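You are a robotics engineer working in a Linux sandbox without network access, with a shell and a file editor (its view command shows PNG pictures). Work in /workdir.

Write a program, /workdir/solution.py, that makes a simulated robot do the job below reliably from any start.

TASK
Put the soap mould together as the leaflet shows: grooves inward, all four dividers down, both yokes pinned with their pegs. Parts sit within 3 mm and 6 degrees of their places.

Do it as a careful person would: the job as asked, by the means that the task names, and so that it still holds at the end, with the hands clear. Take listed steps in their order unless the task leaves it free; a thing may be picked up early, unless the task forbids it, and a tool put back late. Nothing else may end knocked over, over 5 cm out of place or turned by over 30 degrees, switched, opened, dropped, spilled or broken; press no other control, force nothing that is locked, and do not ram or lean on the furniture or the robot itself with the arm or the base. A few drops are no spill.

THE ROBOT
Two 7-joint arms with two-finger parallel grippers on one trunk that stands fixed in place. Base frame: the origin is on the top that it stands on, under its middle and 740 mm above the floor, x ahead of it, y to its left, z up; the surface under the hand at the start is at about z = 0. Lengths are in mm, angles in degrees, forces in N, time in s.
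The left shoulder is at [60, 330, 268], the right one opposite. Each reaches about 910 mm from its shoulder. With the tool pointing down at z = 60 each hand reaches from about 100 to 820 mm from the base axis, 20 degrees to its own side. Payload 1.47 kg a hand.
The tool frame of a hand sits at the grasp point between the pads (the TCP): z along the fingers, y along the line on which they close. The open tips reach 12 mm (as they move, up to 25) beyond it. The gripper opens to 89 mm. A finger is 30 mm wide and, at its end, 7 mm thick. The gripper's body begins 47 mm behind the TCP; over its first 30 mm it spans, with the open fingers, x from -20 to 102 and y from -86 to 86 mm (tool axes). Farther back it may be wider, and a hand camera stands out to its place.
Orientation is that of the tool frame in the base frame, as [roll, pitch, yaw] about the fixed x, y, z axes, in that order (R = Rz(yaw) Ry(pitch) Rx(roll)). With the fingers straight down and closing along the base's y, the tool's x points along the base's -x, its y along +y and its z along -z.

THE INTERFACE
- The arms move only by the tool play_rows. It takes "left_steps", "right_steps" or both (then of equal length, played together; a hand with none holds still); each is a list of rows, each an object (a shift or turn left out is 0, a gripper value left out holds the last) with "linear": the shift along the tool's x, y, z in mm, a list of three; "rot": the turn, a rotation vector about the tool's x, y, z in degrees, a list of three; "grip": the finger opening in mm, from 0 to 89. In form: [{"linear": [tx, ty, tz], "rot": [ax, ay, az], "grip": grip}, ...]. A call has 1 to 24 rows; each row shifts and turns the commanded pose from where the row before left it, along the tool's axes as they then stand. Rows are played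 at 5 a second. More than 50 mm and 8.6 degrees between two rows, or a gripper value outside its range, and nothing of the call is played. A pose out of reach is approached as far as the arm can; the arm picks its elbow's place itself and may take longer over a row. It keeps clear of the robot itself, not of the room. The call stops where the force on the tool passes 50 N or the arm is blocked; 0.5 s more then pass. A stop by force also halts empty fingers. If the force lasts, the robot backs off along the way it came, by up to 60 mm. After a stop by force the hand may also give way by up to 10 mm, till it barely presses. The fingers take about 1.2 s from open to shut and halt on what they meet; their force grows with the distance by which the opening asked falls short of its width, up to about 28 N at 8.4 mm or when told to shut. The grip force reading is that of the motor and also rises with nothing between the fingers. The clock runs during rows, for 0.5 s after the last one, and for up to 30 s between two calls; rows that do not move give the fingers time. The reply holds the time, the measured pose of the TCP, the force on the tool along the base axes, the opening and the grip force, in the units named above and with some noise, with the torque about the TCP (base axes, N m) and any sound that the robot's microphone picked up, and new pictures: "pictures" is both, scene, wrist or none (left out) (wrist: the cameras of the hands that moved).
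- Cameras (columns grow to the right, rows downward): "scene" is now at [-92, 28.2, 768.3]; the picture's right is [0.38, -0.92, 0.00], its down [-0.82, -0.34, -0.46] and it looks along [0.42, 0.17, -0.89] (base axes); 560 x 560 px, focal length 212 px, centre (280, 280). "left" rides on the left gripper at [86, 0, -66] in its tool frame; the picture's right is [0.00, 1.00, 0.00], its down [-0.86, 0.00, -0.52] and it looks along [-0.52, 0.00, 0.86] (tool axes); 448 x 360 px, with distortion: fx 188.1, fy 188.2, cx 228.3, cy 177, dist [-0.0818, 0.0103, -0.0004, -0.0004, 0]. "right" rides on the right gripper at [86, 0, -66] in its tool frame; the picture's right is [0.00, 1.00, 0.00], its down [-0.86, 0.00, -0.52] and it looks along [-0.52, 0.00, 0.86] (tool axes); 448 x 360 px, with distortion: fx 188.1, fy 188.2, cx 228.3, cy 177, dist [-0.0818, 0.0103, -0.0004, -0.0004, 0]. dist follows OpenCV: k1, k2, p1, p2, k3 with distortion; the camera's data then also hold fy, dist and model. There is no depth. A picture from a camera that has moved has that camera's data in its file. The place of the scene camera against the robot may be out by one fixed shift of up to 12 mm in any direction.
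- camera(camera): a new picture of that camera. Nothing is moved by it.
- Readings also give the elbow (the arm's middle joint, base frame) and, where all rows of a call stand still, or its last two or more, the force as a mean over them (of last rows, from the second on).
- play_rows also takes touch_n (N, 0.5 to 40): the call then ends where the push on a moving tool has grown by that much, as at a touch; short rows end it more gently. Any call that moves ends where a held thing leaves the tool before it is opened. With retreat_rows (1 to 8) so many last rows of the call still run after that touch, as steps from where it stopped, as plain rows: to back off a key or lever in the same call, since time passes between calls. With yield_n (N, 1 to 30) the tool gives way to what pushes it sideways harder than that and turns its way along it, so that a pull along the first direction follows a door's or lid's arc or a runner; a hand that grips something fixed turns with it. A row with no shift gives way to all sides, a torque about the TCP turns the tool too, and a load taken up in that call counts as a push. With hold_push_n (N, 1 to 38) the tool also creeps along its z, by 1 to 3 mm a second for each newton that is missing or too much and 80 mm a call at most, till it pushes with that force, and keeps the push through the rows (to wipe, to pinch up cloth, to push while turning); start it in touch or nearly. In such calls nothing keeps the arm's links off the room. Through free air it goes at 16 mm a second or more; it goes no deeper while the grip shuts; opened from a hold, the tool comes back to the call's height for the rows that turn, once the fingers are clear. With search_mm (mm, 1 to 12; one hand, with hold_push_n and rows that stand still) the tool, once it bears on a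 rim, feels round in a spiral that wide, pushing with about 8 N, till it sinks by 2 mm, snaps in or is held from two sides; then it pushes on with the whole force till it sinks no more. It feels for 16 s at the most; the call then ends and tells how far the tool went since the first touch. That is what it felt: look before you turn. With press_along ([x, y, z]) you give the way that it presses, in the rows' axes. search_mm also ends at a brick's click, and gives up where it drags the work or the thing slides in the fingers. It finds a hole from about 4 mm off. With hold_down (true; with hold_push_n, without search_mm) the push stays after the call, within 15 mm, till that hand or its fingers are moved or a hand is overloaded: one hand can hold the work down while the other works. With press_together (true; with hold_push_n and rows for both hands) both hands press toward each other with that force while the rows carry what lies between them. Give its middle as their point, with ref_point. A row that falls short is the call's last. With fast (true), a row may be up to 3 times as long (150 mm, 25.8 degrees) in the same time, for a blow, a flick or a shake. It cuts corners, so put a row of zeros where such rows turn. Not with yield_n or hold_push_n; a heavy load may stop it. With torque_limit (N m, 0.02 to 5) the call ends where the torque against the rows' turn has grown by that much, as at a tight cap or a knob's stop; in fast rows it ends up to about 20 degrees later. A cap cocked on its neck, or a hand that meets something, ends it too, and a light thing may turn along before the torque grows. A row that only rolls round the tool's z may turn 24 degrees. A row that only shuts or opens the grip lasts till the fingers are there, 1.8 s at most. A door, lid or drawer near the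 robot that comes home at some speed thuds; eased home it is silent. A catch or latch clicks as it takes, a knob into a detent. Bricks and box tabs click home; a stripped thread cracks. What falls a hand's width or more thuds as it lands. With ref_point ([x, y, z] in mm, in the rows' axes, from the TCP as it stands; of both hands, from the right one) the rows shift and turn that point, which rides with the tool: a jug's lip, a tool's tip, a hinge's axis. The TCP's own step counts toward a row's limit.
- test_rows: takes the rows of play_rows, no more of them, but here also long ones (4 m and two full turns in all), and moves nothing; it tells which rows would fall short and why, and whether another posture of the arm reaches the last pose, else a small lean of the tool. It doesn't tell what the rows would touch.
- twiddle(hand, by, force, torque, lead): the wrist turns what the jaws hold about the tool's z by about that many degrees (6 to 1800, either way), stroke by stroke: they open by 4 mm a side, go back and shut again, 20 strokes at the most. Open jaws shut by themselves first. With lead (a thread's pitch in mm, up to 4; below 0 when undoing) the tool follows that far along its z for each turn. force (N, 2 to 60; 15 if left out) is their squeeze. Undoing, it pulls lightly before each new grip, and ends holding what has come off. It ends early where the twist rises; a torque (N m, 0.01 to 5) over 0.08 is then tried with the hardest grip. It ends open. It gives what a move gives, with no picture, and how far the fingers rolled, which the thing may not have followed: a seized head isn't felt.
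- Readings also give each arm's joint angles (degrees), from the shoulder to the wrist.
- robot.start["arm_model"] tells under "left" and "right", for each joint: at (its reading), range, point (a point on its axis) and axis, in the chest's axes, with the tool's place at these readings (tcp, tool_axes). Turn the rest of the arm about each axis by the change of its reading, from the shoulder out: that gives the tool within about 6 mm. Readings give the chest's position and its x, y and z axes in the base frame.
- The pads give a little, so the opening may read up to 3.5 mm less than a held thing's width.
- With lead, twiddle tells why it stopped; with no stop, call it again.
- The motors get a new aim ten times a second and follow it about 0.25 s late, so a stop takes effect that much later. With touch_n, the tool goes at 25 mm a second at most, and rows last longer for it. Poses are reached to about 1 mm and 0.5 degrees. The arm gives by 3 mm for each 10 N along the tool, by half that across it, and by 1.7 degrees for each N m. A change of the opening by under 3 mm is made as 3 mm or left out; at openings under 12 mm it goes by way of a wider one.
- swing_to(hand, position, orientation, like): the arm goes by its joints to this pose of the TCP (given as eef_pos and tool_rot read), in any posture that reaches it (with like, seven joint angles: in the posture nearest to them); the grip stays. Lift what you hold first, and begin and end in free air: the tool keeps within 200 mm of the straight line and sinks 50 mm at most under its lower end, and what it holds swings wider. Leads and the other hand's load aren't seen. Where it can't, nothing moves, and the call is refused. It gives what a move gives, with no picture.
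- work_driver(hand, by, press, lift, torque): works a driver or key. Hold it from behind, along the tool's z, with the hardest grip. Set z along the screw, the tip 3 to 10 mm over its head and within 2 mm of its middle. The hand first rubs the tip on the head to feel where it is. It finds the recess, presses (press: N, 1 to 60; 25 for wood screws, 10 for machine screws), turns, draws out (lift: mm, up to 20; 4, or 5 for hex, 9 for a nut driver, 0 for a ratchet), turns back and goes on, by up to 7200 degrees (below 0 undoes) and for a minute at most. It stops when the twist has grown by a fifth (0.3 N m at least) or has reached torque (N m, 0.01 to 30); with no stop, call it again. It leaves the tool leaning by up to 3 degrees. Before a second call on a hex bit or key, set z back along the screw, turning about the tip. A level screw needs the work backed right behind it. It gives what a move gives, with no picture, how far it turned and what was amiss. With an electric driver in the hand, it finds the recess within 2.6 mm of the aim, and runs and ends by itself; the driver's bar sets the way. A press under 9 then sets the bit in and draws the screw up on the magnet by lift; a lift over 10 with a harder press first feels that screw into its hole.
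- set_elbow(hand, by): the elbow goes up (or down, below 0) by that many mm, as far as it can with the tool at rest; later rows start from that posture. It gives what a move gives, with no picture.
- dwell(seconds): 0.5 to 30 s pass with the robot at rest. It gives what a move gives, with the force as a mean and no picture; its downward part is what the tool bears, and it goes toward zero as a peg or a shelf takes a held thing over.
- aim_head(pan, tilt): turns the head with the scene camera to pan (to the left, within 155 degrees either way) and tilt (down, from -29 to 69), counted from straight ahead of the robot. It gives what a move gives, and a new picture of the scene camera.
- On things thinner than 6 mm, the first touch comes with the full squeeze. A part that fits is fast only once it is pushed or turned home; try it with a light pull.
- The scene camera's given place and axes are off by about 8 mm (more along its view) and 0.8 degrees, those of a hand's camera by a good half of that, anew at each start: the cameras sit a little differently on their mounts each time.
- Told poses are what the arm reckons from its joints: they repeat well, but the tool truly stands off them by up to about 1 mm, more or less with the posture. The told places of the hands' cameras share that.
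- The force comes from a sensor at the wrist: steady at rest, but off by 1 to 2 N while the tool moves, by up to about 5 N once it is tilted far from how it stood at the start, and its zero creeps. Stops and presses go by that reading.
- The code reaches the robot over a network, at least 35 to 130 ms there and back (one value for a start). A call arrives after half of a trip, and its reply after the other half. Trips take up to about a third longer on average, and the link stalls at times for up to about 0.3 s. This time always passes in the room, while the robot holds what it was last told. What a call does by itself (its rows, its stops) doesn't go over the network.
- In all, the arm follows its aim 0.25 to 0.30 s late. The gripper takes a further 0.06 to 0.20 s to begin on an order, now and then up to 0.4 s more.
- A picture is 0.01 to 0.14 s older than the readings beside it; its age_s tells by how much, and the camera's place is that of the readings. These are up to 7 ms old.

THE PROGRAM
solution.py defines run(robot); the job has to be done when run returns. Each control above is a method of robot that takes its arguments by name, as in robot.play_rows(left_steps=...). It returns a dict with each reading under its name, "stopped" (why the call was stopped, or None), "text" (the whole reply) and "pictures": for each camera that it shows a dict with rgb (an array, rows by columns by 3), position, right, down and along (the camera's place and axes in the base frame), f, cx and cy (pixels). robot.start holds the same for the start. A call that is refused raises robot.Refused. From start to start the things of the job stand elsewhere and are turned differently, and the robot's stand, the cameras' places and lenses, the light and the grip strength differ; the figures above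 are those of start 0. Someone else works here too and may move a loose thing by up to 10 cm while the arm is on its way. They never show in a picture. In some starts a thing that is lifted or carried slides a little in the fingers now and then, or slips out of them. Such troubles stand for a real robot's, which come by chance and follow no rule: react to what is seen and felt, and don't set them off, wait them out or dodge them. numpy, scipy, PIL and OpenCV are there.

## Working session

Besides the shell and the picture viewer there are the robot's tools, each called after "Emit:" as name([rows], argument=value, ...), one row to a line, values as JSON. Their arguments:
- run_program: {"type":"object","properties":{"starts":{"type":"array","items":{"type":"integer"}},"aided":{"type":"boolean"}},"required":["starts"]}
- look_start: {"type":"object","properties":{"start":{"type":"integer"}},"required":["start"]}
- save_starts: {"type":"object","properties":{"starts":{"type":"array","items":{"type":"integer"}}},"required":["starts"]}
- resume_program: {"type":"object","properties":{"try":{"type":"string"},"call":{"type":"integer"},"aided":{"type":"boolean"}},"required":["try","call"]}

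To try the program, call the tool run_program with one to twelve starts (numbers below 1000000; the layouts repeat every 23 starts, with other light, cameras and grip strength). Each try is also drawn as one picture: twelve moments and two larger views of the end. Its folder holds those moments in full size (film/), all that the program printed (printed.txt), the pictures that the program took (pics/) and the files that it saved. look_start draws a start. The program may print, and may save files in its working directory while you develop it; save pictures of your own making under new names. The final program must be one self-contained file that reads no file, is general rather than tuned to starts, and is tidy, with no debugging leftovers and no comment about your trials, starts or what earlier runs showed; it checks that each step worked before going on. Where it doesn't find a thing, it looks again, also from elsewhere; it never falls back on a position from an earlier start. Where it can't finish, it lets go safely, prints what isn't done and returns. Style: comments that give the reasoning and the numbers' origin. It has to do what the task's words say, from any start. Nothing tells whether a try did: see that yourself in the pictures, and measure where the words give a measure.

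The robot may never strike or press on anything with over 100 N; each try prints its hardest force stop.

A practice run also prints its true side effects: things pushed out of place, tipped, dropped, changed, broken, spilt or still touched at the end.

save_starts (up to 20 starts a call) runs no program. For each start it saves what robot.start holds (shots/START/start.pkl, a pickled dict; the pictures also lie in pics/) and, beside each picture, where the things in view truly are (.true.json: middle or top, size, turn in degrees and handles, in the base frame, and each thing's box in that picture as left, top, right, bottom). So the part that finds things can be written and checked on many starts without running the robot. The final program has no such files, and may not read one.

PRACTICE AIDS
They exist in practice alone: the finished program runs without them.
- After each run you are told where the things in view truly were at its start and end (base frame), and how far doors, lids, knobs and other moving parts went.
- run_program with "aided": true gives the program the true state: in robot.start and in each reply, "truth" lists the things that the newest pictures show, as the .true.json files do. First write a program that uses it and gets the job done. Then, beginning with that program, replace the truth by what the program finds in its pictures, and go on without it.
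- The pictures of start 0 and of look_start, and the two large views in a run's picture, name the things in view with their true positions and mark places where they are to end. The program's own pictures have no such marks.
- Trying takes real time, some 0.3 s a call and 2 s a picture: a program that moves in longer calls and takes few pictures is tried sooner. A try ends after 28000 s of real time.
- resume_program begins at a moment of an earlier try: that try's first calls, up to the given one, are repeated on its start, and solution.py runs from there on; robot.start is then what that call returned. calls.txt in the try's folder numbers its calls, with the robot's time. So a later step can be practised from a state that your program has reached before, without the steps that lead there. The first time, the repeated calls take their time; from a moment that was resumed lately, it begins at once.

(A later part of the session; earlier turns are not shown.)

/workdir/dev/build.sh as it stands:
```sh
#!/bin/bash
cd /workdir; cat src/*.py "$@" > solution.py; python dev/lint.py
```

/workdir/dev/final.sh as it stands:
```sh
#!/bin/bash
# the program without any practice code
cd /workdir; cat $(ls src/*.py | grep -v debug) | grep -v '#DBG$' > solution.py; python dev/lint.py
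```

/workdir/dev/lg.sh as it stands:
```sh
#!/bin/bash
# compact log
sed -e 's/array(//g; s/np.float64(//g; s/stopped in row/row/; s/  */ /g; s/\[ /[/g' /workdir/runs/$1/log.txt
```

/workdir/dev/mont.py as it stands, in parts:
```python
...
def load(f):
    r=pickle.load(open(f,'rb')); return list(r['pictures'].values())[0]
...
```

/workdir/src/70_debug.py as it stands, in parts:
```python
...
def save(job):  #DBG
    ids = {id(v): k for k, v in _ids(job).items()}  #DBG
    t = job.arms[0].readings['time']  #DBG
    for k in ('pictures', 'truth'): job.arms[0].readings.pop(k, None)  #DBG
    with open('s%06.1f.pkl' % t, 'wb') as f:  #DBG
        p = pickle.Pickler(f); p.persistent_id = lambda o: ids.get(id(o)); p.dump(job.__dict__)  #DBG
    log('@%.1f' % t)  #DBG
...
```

```bash
cd /workdir && bash dev/lg.sh 036_start113 | awk '/^@/{t=substr($1,2)+0} t>1040' | cut -c1-260; cat src/65_plan.py
```

```text
@1059.6
plan yoke 3.45 ('left', 'take', [287.15, 625.22, 44.62]), [-0.05, -0.25, -0.97]), 79.45043420567514)) 0s
check yoke 0.95 [0.06 -0.73 0.05 0.01 -0. 0.08]
 k045
grip 19.90 [-0.2 -0.8 0.1] [-0.01 -0.1 0.14 0.07 -0.01 -0.03]
@1079.6
plan yoke 1.66 ('left', 'insert', [231.8 , 333.29, 105.08]), [-0.25, -0.04, -0.97]), 8.748614387266176)) 0s
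 short left 9.31 None [-3.6 -49.4 0.1 155.6 2. 87.1 6.6] 
 regard 0.13 [0.05 -0.49 -0.28 0.32 0.04 -0.31]
 base 0.90 [0.01 -0.73 -0.07]
 k046
TROUBLE the yoke did not go down
@1091.6
plan yoke 31.11 ('left', 'put_down', [449.31, 118.04, 45.87]), [0. , 0.26, -0.97]), -89.6382232971573)) 19s
put [0.19 -0.54 -0.57 0.11 0.1 0.17] [0. -0.2 0.5]
@1125.5
find yoke 0.89 [449.13 151.37 -0.45] 90.70 [0. 0. 1.] 4
@1174.2
plan yoke 8.50 ('right', 'take', [449.13, 151.37, 41.85]), [-0., 0., -1.]), 90.70374470260117)) 2s
NOWAY right [49.3 39.9 1.3 58.3 -0.8 81.9 -9.6] [-78.6 -7.7 -1.3 97. -0.2 90.7 0.2] [51.05 35.31 0. 87.06 0. 57.63 -39.66] [-34.44 -33.83 -14.42 -26.82 -48.21 -49.04]
TROUBLE the right arm has no free way
@1174.2
plan yoke 8.54 ('right', 'take', [449.13, 151.37, 41.85]), [-0., 0., -1.]), -89.29625529739883)) 2s
NOWAY right [49.3 39.9 1.3 58.3 -0.8 81.9 -9.6] [-78.6 -7.7 -1.3 97. -0.2 90.7 0.2] [51.05 35.31 0. 87.06 0. 57.63 140.34] [-34.44 -33.83 -14.42 -26.87 -48.21 -49.04]
TROUBLE the right arm has no free way
@1174.2
plan yoke 9.22 ('left', 'take', [449.54, 118.37, 41.84]), [-0., 0., -1.]), -89.29625529739883)) 2s
check yoke 0.97 [0.15 -0.12 -0.05 -0.01 -0. 0.05]
 k047
grip 19.90 [-0.4 -0.7 0.3] [0.09 -0.01 -0.3 0.12 0.1 0.15]
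@1212.0
plan yoke 4.75 ('left', 'insert', [262.97, 337.63, 101.62]), [-0., -0., -1.]), 8.604663857692112)) 0s
 regard 0.60 [0.24 -0.02 0.51 -0.04 0.17 0.1 ]
 base 0.92 [-0.13 0.03 0.04]
 k048
 regard 0.62 [0.24 -0.11 0.32 -0.02 0.09 0. ]
 base 0.63 [-0.4 -0.13 0.08]
 k049
 down None [-0.2 -0.5 0.5] 1.26
 k050
 placed yoke 0.98 [-103.57 -0.7 61.14] [0.14 -0.02 -0.05] height 1.68
@1234.8
plan peg 1.22 ('right', 'take', [512.57, -191.94, 56.69]), [0., -0., -1.]), -67.33077777462957)) 5s
check peg 0.72 [0.13 -0.11 -0.01 0. 0. 0. ]
 k051
grip 18.10 [0.6 0. -0.1] [0.34 0.29 0.24 -0.04 0.09 -0.06]
@1263.9
plan peg 1.14 ('right', 'insert', [261.46, 126.75, 116.77]), [-0., -0., -1.]), -171.2875020610253)) 2s
 regard 0.41 [-0.16 0.09 0.35 -0.05 0. 0. ]
 base 0.82 [0.44 0.36 -0.01]
 k052
 regard 0.46 [-0.16 0.09 0.45 -0.04 -0.01 -0.01]
 base 0.61 [0.07 -0.14 -0.04]
 k053
 down None [0.5 -0.1 0.2] 1.31
 k054
 placed peg 0.84 [104.07 0.11 61. ] [-0.46 -0.07 -0. ] height 0.79
@1292.2
plan peg 4.06 ('left', 'take', [410.71, -52.8 , 59.78]), [0.26, -0. , -0.97]), -0.019980117326484567)) 6s
check peg 0.54 [0.15 0.67 -0. -0. 0. -0. ]
 k055
grip 17.70 [-0.3 -1.1 -0.5] [0.27 -0.47 0.79 0.1 0.1 0.09]
@1326.1
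plan peg 2.24 ('left', 'insert', [231.4 , 331.9 , 120.32]), [-0.16, 0.2 , -0.97]), 128.689298663744)) 1s
 regard 0.42 [-0.05 0.12 -0.75 -0.14 -0.01 0.01]
 base 0.88 [-0.43 -1.36 0.13]
 k056
 regard 0.39 [0.03 0.15 -0.7 -0.15 0.02 0. ]
 base 0.57 [0.56 -0.16 0.04]
 k057
 down None [-0.5 -1.1 0.1] 1.28
 k058
 placed peg 0.91 [-103.99 -0.73 60.96] [0.04 0.14 -0. ] height -1.58
@1349.2
 k059
 placed grooved side 0.76 [0.09 -45.65 11.01] [0.12 -0.02 -0.07] height 0.37
 marks [6.34 -0.74 0. -7.09]
 placed grooved side 0.92 [0.2 45.55 10.96] [0.09 -0.01 0.08] height 0.08
 marks [6.29 -0.29 0. -5.12]
 placed divider 0.90 [-58.95 -0.84 19.98] [0.02 0.21 -0.03] height -0.28
 placed divider 0.89 [-19.59 -0.8 19.98] [0.03 0.13 0.37] height -0.21
 placed divider 0.93 [19.33 -0.15 19.99] [-0.02 0.03 0.46] height -0.13
 placed divider 0.94 [58.35 -0.71 19.99] [0.04 0.11 0.5 ] height -0.02
 placed yoke 0.93 [104.76 0.12 61.09] [0.02 -0.15 0.2 ] height 0.28
 placed yoke 0.97 [-104.17 -0.64 60.96] [0.03 0.21 0.06] height 0.12
 placed peg 0.90 [104.1 0.09 61.48] [-0.1 0.15 -0. ] height 1.11
 placed peg 0.86 [-104.32 -0.91 61.1 ] [0.31 -0.27 -0. ] height 1.28


# ---------------------------------------------------------------- the job
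# What to do next: its cost with all that has to follow, the arm, the tool pose that it turns on, and the deed.
Step = collections.namedtuple('Step', 'cost arm goal do')
NO_STEP = Step(np.inf, None, None, None)
# What the detours cost, in units of strain: standing a part up anew, passing it to the other hand,
# and merely laying it where there is more room.
STAND, PASS, LAY = 20, 30, 60
TIPPY = DIVIDER, PEG                            # these would hardly stay up by themselves


def cheaper(*steps):
    return min(steps, key=lambda step: step.cost)


class Job(Handling):
    def survey(self):
        """Find the table's extent and every part, and calibrate the hand cameras on them."""
        views = self.first_views()
        self.map_room(views)
        for arm in self.arms:
            # Look out toward the table's end on this side, and back from near the arm's foot.
            end = self.room.high[1] if arm.side > 0 else self.room.low[1]
            for xy in ((330, arm.side * 170), (250, arm.side * max(abs(end) - 220, 380))):
                views += self.look_at(xy, views)
        self.map_room(views)
        dividers = [Body(DIVIDER, slot, IN_HOLDER, self.holder) for slot in SLOTS]
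        # The big things come first: they calibrate the cameras, and hide look-alikes of the small ones.
        for things in ([self.base, self.holder], [Body(s, shift(-999), ON_TABLE) for s in (SIDE, SIDE, YOKE, YOKE)],
                       [Body(s, shift(-999), ON_TABLE) for s in (END, END, PEG, PEG)]):
            for body in things:
                self.bodies += family(body, dividers)
                if not self.find(body, views):
                    raise Trouble(f'the {body.shape.name} is not to be found')
            fit(views, self.bodies, self.furniture, (3, 2, 2), calibrate=True)
        self.map_room(views)
        log('room', self.room.low, self.room.high, [a.camera.error for a in self.arms])  #DBG

    def recover(self, body):
        """Look for a lost thing from all sides."""
        shape, near, views = body.shape, body.middle[:2], []
        for _ in range(4):
            views += self.look_at(near, views, CLOSE_HEIGHT)
        # A part may also be in its place or stuck at any height in it, and a divider back in its slot.
        homes = [(place, IN_MOULD[shape], self.base) for place in self.vacant(shape)]
        homes += [(slot, IN_HOLDER, self.holder) for slot in SLOTS if shape is DIVIDER]
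        guesses = [body.T]
        for T, _, parent in homes:
            if norm((parent.T @ T)[:2, 3] - near) < 30:
                heights = np.arange(0, ENTRY[shape] if parent is self.base else 1, 3)
                guesses += [shift(z=z) @ parent.T @ T for z in heights]
        if not self.find(body, views, guesses, near):
            raise Trouble(f'the {shape.name} is not to be found')
        self.just_found = body
        for (T, play, parent), twin in itertools.product(homes, twins(shape)):
            if body.parent is None and apart(shape, parent.T @ T @ twin, body.T) < 3.5:
                body.put(T, play, parent)

    def insertion(self, arm, shape, grasp):
        best = NO_STEP
        for place, twin in itertools.product(self.vacant(shape), twins(shape)) if grasp.seats else ():
            goal = self.base.T @ place @ twin @ grasp.T
            if goal[2, 2] < 0:
                cost = self.strain(arm, goal, grasp.opening, rise=ENTRY[shape] + 30)
                best = cheaper(best, Step(cost, arm, goal, functools.partial(self.insert, arm, place, twin)))
        return best

    def passing(self, giver, part, held):
        """The best way to hand a part to the other arm, which then has to be able to put it in."""
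        taker, best, options = self.other(giver), NO_STEP, []
        for grasp in seating_grasps(part.shape):
            cost = grasp.cost + self.insertion(taker, part.shape, grasp).cost if grasp.cost < 10 else np.inf
            gap = hands_apart(held, grasp) if cost < np.inf else 0
            if gap > 5:
                options.append((cost + 15 * np.exp(-gap / 8), grasp))
        for first, grasp in sorted(options, key=lambda o: o[0])[:4]:
            for T in meetings(held, grasp, giver.side):
                bulk = apply(T, skin(part.shape.bounds))
                cramped = bulk[:, 2].min() < 135 or any(b.distance(bulk).min() < 25 for b in self.furniture)
                if best.cost < first + 2 or cramped:
                    continue
                cost = first + self.strain(giver, T @ held.T, held.opening, part, 0) / 2
                for back in (0, 2 * HOVER):
                    if cost < best.cost:
                        cost += self.strain(taker, T @ grasp.T @ shift(z=-back), grasp.opening, part, 0) / 4
                if cost < best.cost:
                    (a, r), (b, s) = (arm.limbs(arm.posture(T @ g.T)) for arm, g in ((giver, held), (taker, grasp)))
                    if (cdist(a, b) - r[:, None] - s).min() > 30:
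                        best = Step(cost, giver, T @ held.T, functools.partial(self.hand_over, giver, grasp, T))
        return best

    def setting(self, arm, part, held, rests, then):
        """The best place to set a part down in one of these rests; `then` gives the cost of going on from there."""
        options, best, things = [], NO_STEP, [b for b in self.resting if b is not part and b.parent is None]
        spots = lattice((170, -440), (460, 441), 40).reshape(-1, 2)
        # Best is half the arm's reach, and the table's middle, where the other arm gets at it too.
        remote = ((norm(spots - arm.shoulder[:2]) - 380) / 130) ** 2 + np.abs(spots[:, 1]) / 150
        for rest, yaw in itertools.product(rests, range(0, 360, 30)):
            T = spin(z=yaw) @ rest
            T = shift(*-apply(T, part.shape.bounds.mean(0))[:2]) @ T
            # The hand has to come from above, leaning by 50 degrees at most.
            if (T @ held.T)[2, 2] < -0.64:
                outline = np.unique(np.round(apply(T, skin(part.shape.bounds, 35))[:, :2]), axis=0)
                space = self.space((spots[:, None] + outline).reshape(-1, 2), things).reshape(len(spots), -1).min(1)
                cost = 15 * np.exp(-space / 25) + remote
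                options += [(c, shift(*xy) @ T) for c, xy, s in zip(cost, spots, space) if s > 15]
        for cost, T in sorted(options, key=lambda o: o[0])[:120]:
            if cost + 3 < best.cost:
                # The finger tips may well meet the table a moment before the part does.
                cost += self.strain(arm, shift(z=4) @ T @ held.T, held.opening, part)
            if cost + 3 < best.cost:
                best = cheaper(best, Step(cost + then(T), arm, T @ held.T, functools.partial(self.put_down, arm, T)))
        return best

    def onward(self, arm, part, held, limit):
        """The best thing to do with a part that is held like this; detours dearer than the limit are left out."""
        shape = part.shape

        def taken_anew(T):
            return min((g.cost + self.strain(a, T @ g.T, g.opening, part) + self.insertion(a, shape, g).cost
                        for g in [g for g in seating_grasps(shape) if (T @ g.T)[2, 2] < 0][:6] for a in self.arms))

        detours = ((STAND + 25 * (shape in TIPPY), lambda: self.setting(arm, part, held, shape.rests[:1], taken_anew)),
                   (PASS + 20 * arm.misses * (arm.load is part), lambda: self.passing(arm, part, held)),
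                   (LAY, lambda: self.setting(arm, part, held, all_rests(shape), lambda T: 0)))
        best = self.insertion(arm, shape, held)
        for price, detour in sorted(detours, key=lambda d: d[0]):
            if price + 3 < min(limit, best.cost):
                step = detour()
                best = cheaper(best, step._replace(cost=step.cost + price))
        return best

    def pick(self, parts, grasps, limit):
        """The best choice of part, arm and grasp, counting all that has to follow."""
        best = NO_STEP._replace(cost=limit)
        options = [(grasp, part, arm) for part in parts for grasp in grasps(part) for arm in self.arms]
        for grasp, part, arm in sorted(options, key=lambda o: o[0].cost):
            goal, cost = part.world() @ grasp.T, grasp.cost
            if cost < best.cost and goal[2, 2] < -0.6 and abs(goal[2, 1]) < 0.6:
                cost += self.strain(arm, goal, grasp.opening, part)
                then = self.onward(arm, part, grasp, best.cost - cost) if cost < best.cost else NO_STEP
                deed = functools.partial(self.take, arm, part, grasp, [then.goal])
                best = cheaper(best, Step(cost + then.cost, arm, goal, deed))
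        return best

    def plan(self, shape):
        self.strains.clear()
        for arm in self.arms:
            if arm.load:
                # A miss may have turned the part in the fingers, so it is taken anew;
                # but what would hardly stay up by itself gets a second try first.
                tries = 2 if shape in TIPPY else 1
                held = arm.grasp._replace(T=inv(arm.load.in_hand), seats=arm.grasp.seats and arm.misses < tries)
                return self.onward(arm, arm.load, held, np.inf)
        parts = self.loose(shape)
        # A part that has fallen, or is caught in the mould, may be in the way of the others, so it goes first.
        fallen = [part for part in parts if abs(part.world()[2, 2]) < 0.95 or part.middle[2] > shape.size[2] / 2 + 6]
        seating = lambda part: seating_grasps(shape)
        any_way = lambda part: seating(part) + lifting_grasps(part, self.resting)
        for group, grasps, limit in ((fallen, any_way, LAY), (parts, seating, STAND), (parts, any_way, np.inf)):
            step = self.pick(group, grasps, limit)
            if step.do:
                break
        return step

    def assemble(self):
        """Go on, one deed at a time, from however things stand. With no mishap it takes 25 of them."""
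        setbacks = collections.Counter()        # for each number of places still vacant
        doubted = set()                         # what the final look has already sent for a closer one
        for _ in range(90):
            save(self)  #DBG
            lost = [b for b in self.bodies if b.lost]
            due = [shape for shape in STEPS if self.vacant(shape)]
            if lost:
                self.recover(lost[0])
            elif due:
                clock = time.time()  #DBG
                step = self.plan(due[0])
                log('plan', due[0].name, float(step.cost), step.do and (step.arm.name, step.do.func.__name__, step.goal[:3, 3], step.goal[:3, 2], yaw_of(step.goal)), '%.0fs' % (time.time() - clock))  #DBG
                if not step.do:
                    raise Trouble(f'no arm can get at the {due[0].name}')
                try:
                    step.do()
                except Trouble as trouble:
                    log('TROUBLE', trouble)  #DBG
                    left = sum(len(self.vacant(shape)) for shape in due)
                    setbacks[left] += 1
                    if setbacks[left] > 12:
                        raise
                    print(f'Trying again: {trouble}.')
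                    step.arm.grudges.append(step.goal)
                self.just_found = None
            else:
                views = []
                for x in END_X:
                    views += self.look_at(apply(self.base.T, (x / 2, 0, 0))[:2], views, CLOSE_HEIGHT)
                # The yokes hide the end blocks, but could not be pinned without them.
                showing = [b for shape in STEPS if shape is not END for b in self.mounted(shape)]
                self.inspect(views, [b for b in showing if b not in doubted])
                if all(b in doubted for b in self.bodies if b.lost):
                    return
                doubted.update(b for b in self.bodies if b.lost)
        raise Trouble('too many tries have failed')

    def give_up(self):
        """Put down what is held, where there is room or else right where it is, and take the hands away."""
        self.strains.clear()
        for arm in self.arms:
            with contextlib.suppress(Trouble):
                if arm.load:
                    held = arm.grasp._replace(T=inv(arm.load.in_hand))
                    step = self.setting(arm, arm.load, held, all_rests(arm.load.shape), lambda T: 0)
                    step.do and step.do()
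            with contextlib.suppress(Trouble):
                if arm.load:
                    arm.lift(-arm.aim[2, 3], 5, touch_n=4)
                    self.let_go(arm)
            arm.lift(max(0, CARRY_HEIGHT - arm.aim[2, 3]))


def run(robot):
    job = Job(robot)
    try:
        restore(job) or (  #DBG
        job.survey()
        )  #DBG
        job.assemble()
        print('The mould is put together.')
    except (Trouble, robot.Refused) as trouble:
        log('GIVE UP', trouble)  #DBG
        job.give_up()
        missing = [f'{len(job.vacant(shape))} x {shape.name}' for shape in STEPS if job.vacant(shape)]
        print(f'Not finished: {trouble}. Not in place: {", ".join(missing) or "nothing that could be seen"}.')
    finally:  #DBG
        dump()  #DBG
```

```bash
cd /workdir && cat src/50_bench.py
```

```text
# ---------------------------------------------------------------- getting about
CARRY_HEIGHT = 215.0    # of the TCP: a held part then clears the finished mould, 110 high, by 25 mm
SURVEY_HEIGHT = 340.0   # clear of the leaflet, and low enough for a peg to cover several pixels
CLOSE_HEIGHT = 240.0    # for a closer look, with the finger tips still well over the mould
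LEEWAY = np.array([40, 35, 0, 35, 15, 25, 60])   # how far a detour may take each joint
HOVER = 70.0            # the TCP over its grasp for a close look: the thing is then mid-picture


def connect(start, end, limits, free):
    """A way between two postures, in straight pieces that are all `free` (two random trees that meet)."""
    if free(start, end):
        return [start, end]
    low = np.maximum(np.minimum(start, end) - LEEWAY, limits[:, 0] + 3)
    high = np.minimum(np.maximum(start, end) + LEEWAY, limits[:, 1] - 3)
    trees = [[start]], [[end]]                  # each node is the way to it from its tree's root
    for turn in range(600):
        goal, tips = CHANCE.uniform(low, high), {}
        for side in (turn % 2, 1 - turn % 2):
            tip = min(trees[side], key=lambda way: norm(way[-1] - goal))
            for joints in np.linspace(tip[-1], goal, int(norm(goal - tip[-1]) / 15) + 2)[1:]:
                if not free(tip[-1], joints):
                    break
                tip = tip + [joints]
                trees[side].append(tip)
            tips[side], goal = tip, tip[-1]
        if norm(tips[0][-1] - tips[1][-1]) < 1e-6:
            way, rest = [start], tips[0][1:] + tips[1][-2::-1]
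            while rest:
                skip = next((k for k in range(len(rest) - 1, 0, -1) if free(way[-1], rest[k])), 0)
                way, rest = way + [rest[skip]], rest[skip + 1:]
            return way
    return None


class Bench:
    """What is known of the table, and safe ways for the arms over it."""

    def __init__(self, robot):
        readings = dict(robot.start)
        self.arms = [Arm(robot, name, readings) for name in ('left', 'right')]
        self.bodies, self.furniture, self.room = [], [], None
        self.strains = {}                       # those worked out for the plan in hand

    def other(self, arm):
        return self.arms[arm is self.arms[0]]

    @property
    def resting(self):
        """All the things that are not in a hand."""
        return [b for b in self.furniture + self.bodies if not b.held]

    def gaps(self, arm, joints, opening, load=None, without=None, berths=None):
        """How near a posture comes to the table, other arm, walls, posts, own arm and each thing.

        The other arm counts as standing in the best of the given berths, or else as it stands.
        """
        hand, points, radii = self.bulk(arm, joints, opening, load)
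        other = self.other(arm)

        def post(xy, radius, height):
            return np.maximum(norm(points[:, :2] - xy) - radius, points[:, 2] - height) - radii

        # The posts' radii hold the margin that the robot itself keeps from them. An arm's upper part
        # stands on its own post, so only hand and wrist count against that.
        gaps = [hand[:, 2], np.max([self.gap_to(other, berth, points, radii) for berth in berths or [other.joints]]),
                self.room.walls - points[:, :2] - radii[:, None], post((0, 0), 40, 800),
                post(other.shoulder[:2], 70, 300), post(arm.shoulder[:2], 70, 300)[:len(hand) + 3],
                cdist(hand, points[-8:]) - radii[-8:]]
        gaps += [b.distance(points) - radii for b in self.resting if b is not without]
        return np.array([g.min() for g in gaps])

    @staticmethod
    def bulk(arm, joints, opening, load=None):
        """Points on the hand and its load; then these and the limbs together, as balls."""
        tool = arm.chain(joints)[0]
        hand = apply(tool, hand_skin(round(opening)))
        if load:
            hand = np.r_[hand, apply(tool @ load.in_hand, skin(load.shape.bounds))]
        centres, radii = arm.limbs(joints)
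        return hand, np.r_[hand, centres], np.r_[np.zeros(len(hand)), radii]

    @staticmethod
    def gap_to(arm, joints, points, radii):
        """From balls to an arm in a posture, with the 15 mm more that the robot keeps from its housing."""
        centres, sizes = arm.limbs(joints)
        sizes[-2:] += 15
        load = apply(arm.load.in_hand, skin(arm.load.shape.bounds, 40)) if arm.load else np.zeros((0, 3))
        hand = apply(arm.chain(joints)[0], [(0, 0, -20), (20, 0, -100), *load])
        centres, sizes = np.r_[centres, hand], np.r_[sizes, 90, 90, np.full(len(load), 20)]
        return (cdist(points, centres) - sizes - radii[:, None]).min()

    def over(self, arm, T, berths, like=None):
        """The posture for a pose lifted to the carrying height; None if there is none.

        The hand is drawn in if it is then out of reach, or away if it is too near the other arm.
        """
        other = self.other(arm)
        inward, away = arm.shoulder[:2] - T[:2, 3], T[:2, 3] - other.shoulder[:2]
        steps = [inward * share for share in (0, 0.04, 0.08, 0.12, 0.16)]
        steps += [away / norm(away) * length for length in (25, 50, 80)]
        best = -np.inf, None
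        for step in steps:
            joints = arm.posture(shift(*step, max(0, CARRY_HEIGHT - T[2, 3])) @ T, like)
            if joints is not None:
                gap = max(self.gap_to(other, berth, *self.bulk(arm, joints, 40)[1:]) for berth in berths)
                if gap > 8:
                    return joints
                best = max(best, (gap, joints), key=lambda b: b[0])
        return best[1]

    def strain(self, arm, T, opening, without=None, rise=HOVER):
        """How awkward it is to come down to a pose; infinite where the hand can't."""
        key = arm, opening, without, rise, (np.round(T, 2) + 0.0).tobytes()
        if key in self.strains:
            return self.strains[key]
        self.strains[key], berths = np.inf, self.other(arm).berths
        total = sum(8 * np.exp(-norm(offset(T, grudge)) / 25) for grudge in arm.grudges)
        # Close to its own foot the arm is folded to its limit, which may be passed half way down only.
        if arm.posture(above(T, rise / 2)) is None:
            return np.inf
        for z in (0, rise, None):
            joints = self.over(arm, T, berths) if z is None else arm.posture(above(T, z))
            if joints is None:
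                return np.inf
            gaps = self.gaps(arm, joints, opening, None, without, berths)
            if gaps.min() < 0 or arm.leeway(joints)[6] < 6:
                return np.inf
            # Last come a nearly straight arm, and one that reaches across close by the mast and the other shoulder.
            if z is not None:
                total += (np.exp(-gaps / 12).sum() + np.exp(-arm.leeway(joints) / 8).sum()
                          + np.exp((40 - joints[3]) / 15) + 3 * ramp(joints[0], 68, 76))
        self.strains[key] = total
        return total

    def route(self, arm, goal, berth):
        """Postures from over the hand to over a goal, with the other arm in that berth; None if there is no way."""
        start, end = self.over(arm, arm.aim, [berth], arm.joints), self.over(arm, goal, [berth])
        if end is None:
            return None
        start = arm.joints if start is None else start
        gaps = lambda joints: self.gaps(arm, joints, arm.opening, arm.load, berths=[berth])
        # The way passes over all that may stand on the table, but need be no freer than its ends are.
        need = np.minimum(np.minimum(gaps(start), gaps(end)) - 2, [100] + [25] * (len(gaps(end)) - 1))
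        between = lambda a, b: np.linspace(a, b, int(np.abs(b - a).max() / 5) + 2)[1:]
        return connect(start, end, arm.limits, lambda a, b: all((gaps(q) >= need).all() for q in between(a, b)))

    def travel(self, arm, goal, later=()):
        """Take the hand to a pose in free air, with the other arm out of its way there and at later poses."""
        other = self.other(arm)
        postures = [arm.posture(T) for T in (goal, *later)] + [self.over(arm, goal, other.berths)]
        bulks = [self.bulk(arm, joints, arm.opening)[1:] for joints in postures if joints is not None]

        def there(berth):
            return np.abs(other.joints - berth).max() < 5

        def room(berth):
            return min(70, *(self.gap_to(other, berth, *bulk) for bulk in bulks))

        def exposed(berth):
            """An arm that holds a part had better wait over the bare table."""
            return bool(other.load) and self.space(other.chain(berth)[0][None, :2, 3], self.furniture)[0] < 60

        for berth in sorted(other.berths, key=lambda b: 50 * exposed(b) - room(b) - 25 * there(b))[:4] if bulks else ():
            way = room(berth) > -10 and self.route(arm, goal, berth)
            aside = way and not there(berth) and self.route(other, other.chain(berth)[0], arm.joints)
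            if aside:
                other.go(aside)
            if way and (aside or there(berth)):
                return arm.go(way, goal)
        log('NOWAY', arm.name, arm.joints, other.joints, postures[0], np.array([room(b) for b in other.berths if bulks]))  #DBG
        raise Trouble(f'the {arm.name} arm has no free way')

    def space(self, xy, things):
        """From points on the table to its edge, the posts, or the nearest of these things."""
        gaps = [np.minimum(xy - self.room.low, self.room.high - xy).min(1), cdist(xy, POSTS).min(1) - 110]
        return np.min(gaps + [b.distance(at_height(xy, 5)) for b in things], 0)

    def map_room(self, views):
        self.room, self.furniture = Room(views), []
        for shape in FURNITURE:
            self.furniture.append(Body(shape, Chart(views, self.room).footing(shape, self.resting), ON_TABLE))
        self.choose_berths()

    def choose_berths(self):
        """An arm waits upright or leaning away, best as far round to its own side as the wall allows."""
        for arm in self.arms:
            arm.berths = []
            for radius, height, count in ((430, 400, 4), (570, 340, 2)):
                found = []
                for azimuth in arm.side * np.arange(80, -21, -10):
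                    at = apply(spin(z=azimuth), (radius, 0, 0)) + (*arm.shoulder[:2], height)
                    joints = arm.posture(upright(at, azimuth + 180))
                    _, points, radii = self.bulk(arm, joints, 89)
                    if (self.room.walls - points[:, :2] - radii[:, None]).min() > 30:
                        found.append(joints)
                arm.berths += found[::3][:count]

    def look_at(self, xy, earlier=(), height=SURVEY_HEIGHT):
        """A picture of a spot on the table, from a side other than those of the earlier views."""
        options = []
        for arm, heading, back in itertools.product(self.arms, range(0, 360, 30), (0.25, 0.6)):
            ahead = apply(spin(z=heading), (1, 0, 0))
            T = upright(np.r_[xy, height] - ahead * back * height, heading)
            joints = None if arm.load else arm.posture(T)
            if joints is not None and self.gaps(arm, joints, 89, berths=self.other(arm).berths[:1]).min() > 25:
                eye = (T @ HAND_CAMERA)[:3, 3]
                seen = sum(np.exp(-norm(eye - v.eye[:3, 3]) / 150) for v in earlier)
                options.append((seen + back + np.exp(-arm.leeway(joints)[6] / 20), arm, T))
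        for _, arm, T in sorted(options, key=lambda o: o[0])[:5]:
            with contextlib.suppress(Trouble):
                self.travel(arm, T)
                if arm.opening < 85:
                    arm.grip(89)
                return [arm.look()]
        return []

    def first_views(self):
        """Four pictures with each hand, from poses that are safe wherever the wall is."""
        views = []
        for arm in self.arms:
            arm.lift(SURVEY_HEIGHT - arm.aim[2, 3], grip=89)
        spots = ((440, 380, 180), (440, 110, 180), (330, 140, 90), (340, 330, -90))
        postures = {arm: [arm.posture(upright((x, arm.side * y, SURVEY_HEIGHT), arm.side * heading))
                          for x, y, heading in spots] for arm in self.arms}
        for arm in self.arms:
            arm.swing(postures[arm][0])
        for arm in self.arms:
            own = [arm.look()]
            for joints in postures[arm][1:]:
                arm.swing(joints)
                own.append(arm.look())
            first_calibration(own)
            views += own
        return views

    def find(self, body, views, guesses=(), near=None):
        """Find a body in the views, first near a spot if one is given; take more views till it shows."""
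        table = [(x, y) for y in np.linspace(self.room.low[1] + 200, self.room.high[1] - 200, 4) for x in (150, 380)]
        for attempt in range(8):
            local = near is not None and attempt < 3
            chart = Chart(views, self.room, near, 200 + body.shape.size[0] / 3) if local else Chart(views, self.room)
            slanting = len(body.shape.rests) > 1 and (local or attempt > 1)
            match = search(chart, body, self.resting, guesses, body.shape.rests, slanting) if views else 0.0
            body.put(right_way(views, body, self.resting, guesses[0] if guesses else body.T), ON_TABLE)
            log('find', body.shape.name, float(match), body.T[:3, 3], yaw_of(body.T), body.T[2, :3], len(views))  #DBG
            # A first look, and a find far from where the thing was lost, have to be more convincing.
            far = near is not None and norm(body.middle[:2] - near) > 300
            if match > (SURE if local and attempt == 0 else (MATCH + SURE) / 2 if far else MATCH):
                body.lost = False
                return True
            # A poor match is often the right thing half hidden, so that gets a closer look first.
            if match > MATCH / 3 and attempt % 2 == 0:
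                guesses, spots, height = [*guesses, body.T], [body.middle[:2]] * 2, CLOSE_HEIGHT
            elif local:
                spots, height = near + corners(box(90, 90, 0))[::2, :2], CLOSE_HEIGHT
            else:
                spots, height = table, SURVEY_HEIGHT
            for xy in spots:
                views += self.look_at(xy, views, height)
        return False
```

```bash
cd /workdir && cat > dev/miss.py <<'E'
import json,glob,sys,numpy as np
from PIL import Image,ImageDraw
rows=[]
for run in ('034_start101','035_start118','035_start113'):
    fs=sorted(glob.glob(f'/workdir/runs/{run}/pics/*.png'))
    P=[json.load(open(f[:-4]+'.json')) for f in fs]
    z=[p.get('position',p.get('camera',{}).get('position',[0,0,0]))[2] if isinstance(p,dict) else 0 for p in P]
    # first run of four high views after the survey
    k=next(i for i in range(20,len(fs)-4) if all(v>290 for v in z[i:i+4]))
    print(run,[f.split('/')[-1] for f in fs[k-1:k+5]],np.round(P[k-1]['position']),np.round(P[k+4]['position']))
    rows.append([fs[k-1],fs[k],fs[k+4]])
W=Image.new('RGB',(448*3,360*3))
for j,r in enumerate(rows):
    for i,f in enumerate(r): W.paste(Image.open(f).convert('RGB'),(448*i,360*j))
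W.save('/workdir/dev/miss.png')
E
python dev/miss.py; head -c 600 runs/035_start118/pics/$(ls runs/035_start118/pics | grep json | tail -1)
```

```text
034_start101 ['349_left.png', '359_left.png', '362_left.png', '365_left.png', '369_left.png', '373_left.png'] [356. 475. 180.] [300. 530. 158.]
035_start118 ['364_left.png', '374_left.png', '377_left.png', '381_left.png', '384_left.png', '388_left.png'] [497. 422. 179.] [326. 524. 178.]
035_start113 ['343_left.png', '353_left.png', '357_left.png', '360_left.png', '363_left.png', '367_left.png'] [475. 580. 178.] [302. 707. 178.]
{"position": [161.6, 6.2, 306.6], "right": [-0.5016, 0.8651, -0.0017], "down": [0.7405, 0.4304, 0.5162], "along": [0.4474, 0.2576, -0.8564], "f": 188.1, "cx": 228.3, "cy": 177.0, "fy": 188.2, "dist": [-0.0818, 0.0103, -0.0004, -0.0004, 0], "model": "radial", "age_s": 0.107}
```

View /workdir/dev/miss.png

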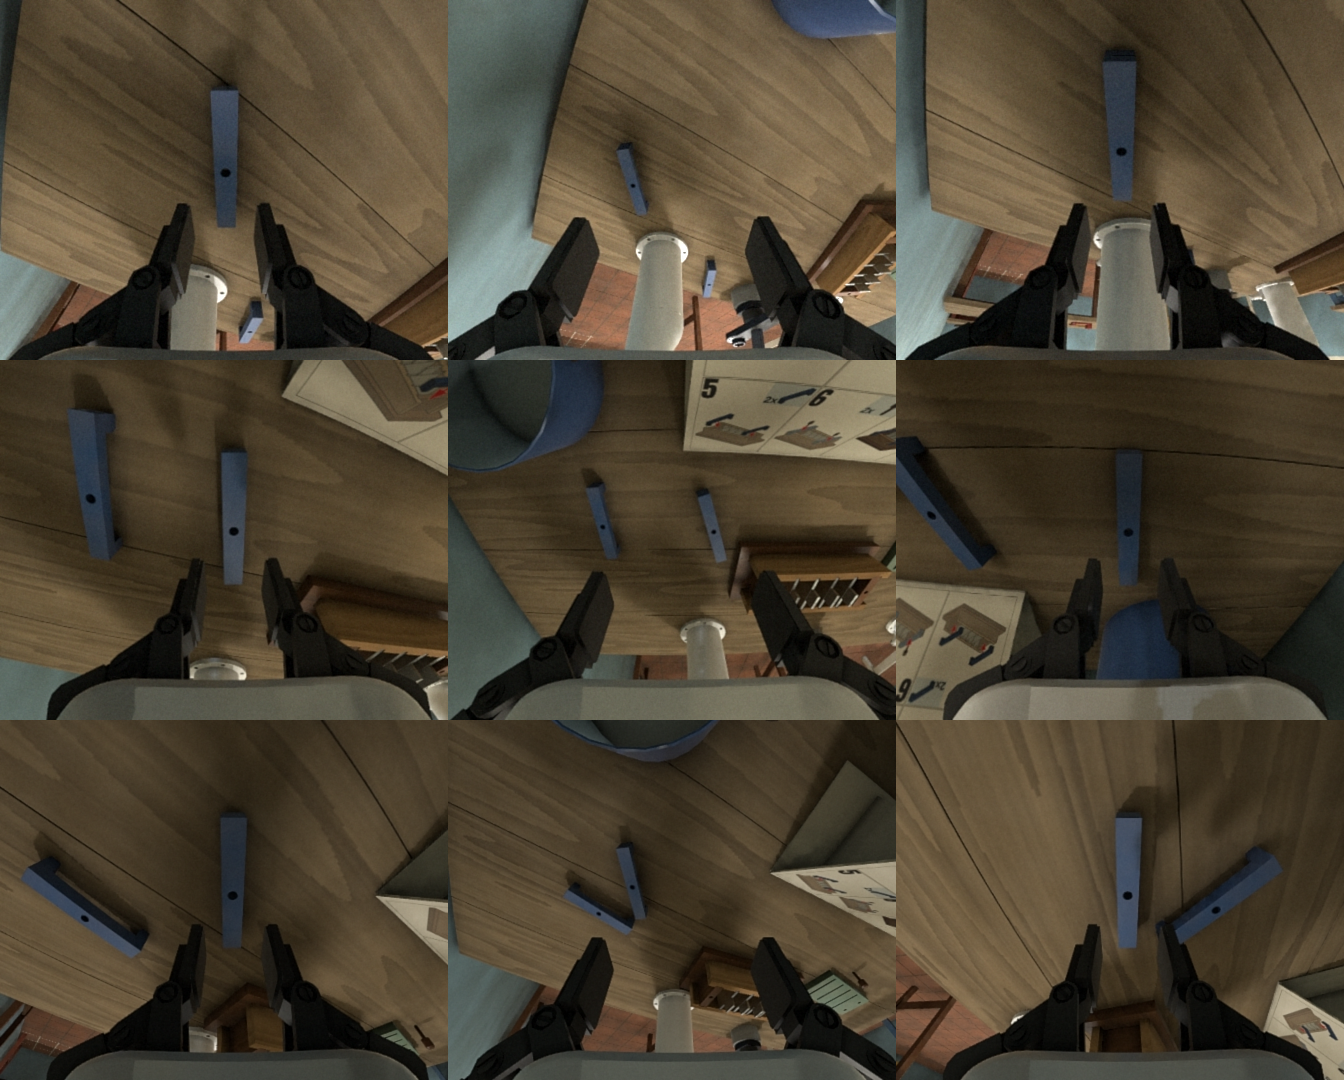

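```bash
cd /workdir && for r in 034_start101 035_start118 035_start113; do echo == $r; python - $r <<'E'
import sys
L=[l.split() for l in open(f'/workdir/runs/{sys.argv[1]}/calls.txt')]
# a camera call followed by a stretch and four camera calls within a short time
cams=[i for i,l in enumerate(L) if l[3]=='camera']
for a in range(20,len(cams)-4):
    if cams[a+4]-cams[a+1]<=12 and cams[a+1]-cams[a]<=11 and all(any(x[3]=='swing_to' for x in L[cams[a+k]:cams[a+k+1]]) for k in range(4)):
        print(' | '.join(f'{l[1]} {l[3][:5]}' for l in L[cams[a]-2:cams[a+1]+1])); break
E
done
```

```text
== 034_start101
559.9 play_ | 561.1 play_ | 561.2 camer | 563.8 play_ | 566.3 play_ | 567.7 play_ | 569.3 play_ | 571.0 play_ | 572.7 play_ | 574.0 swing | 574.8 play_ | 576.4 play_ | 576.5 camer
== 035_start118
591.6 play_ | 592.8 play_ | 592.9 camer | 596.0 play_ | 598.4 play_ | 599.9 play_ | 601.3 play_ | 602.9 play_ | 605.5 play_ | 606.6 swing | 607.5 play_ | 609.1 play_ | 609.2 camer
== 035_start113
557.0 play_ | 558.3 play_ | 558.4 camer | 561.6 play_ | 564.0 play_ | 565.6 play_ | 567.1 play_ | 568.8 play_ | 570.5 play_ | 571.7 swing | 572.6 play_ | 574.3 play_ | 574.4 camer
```

```bash
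cd /workdir && bash dev/build.sh
```

```text
lint ok
unused: ['HOLDER_FLOOR']
```

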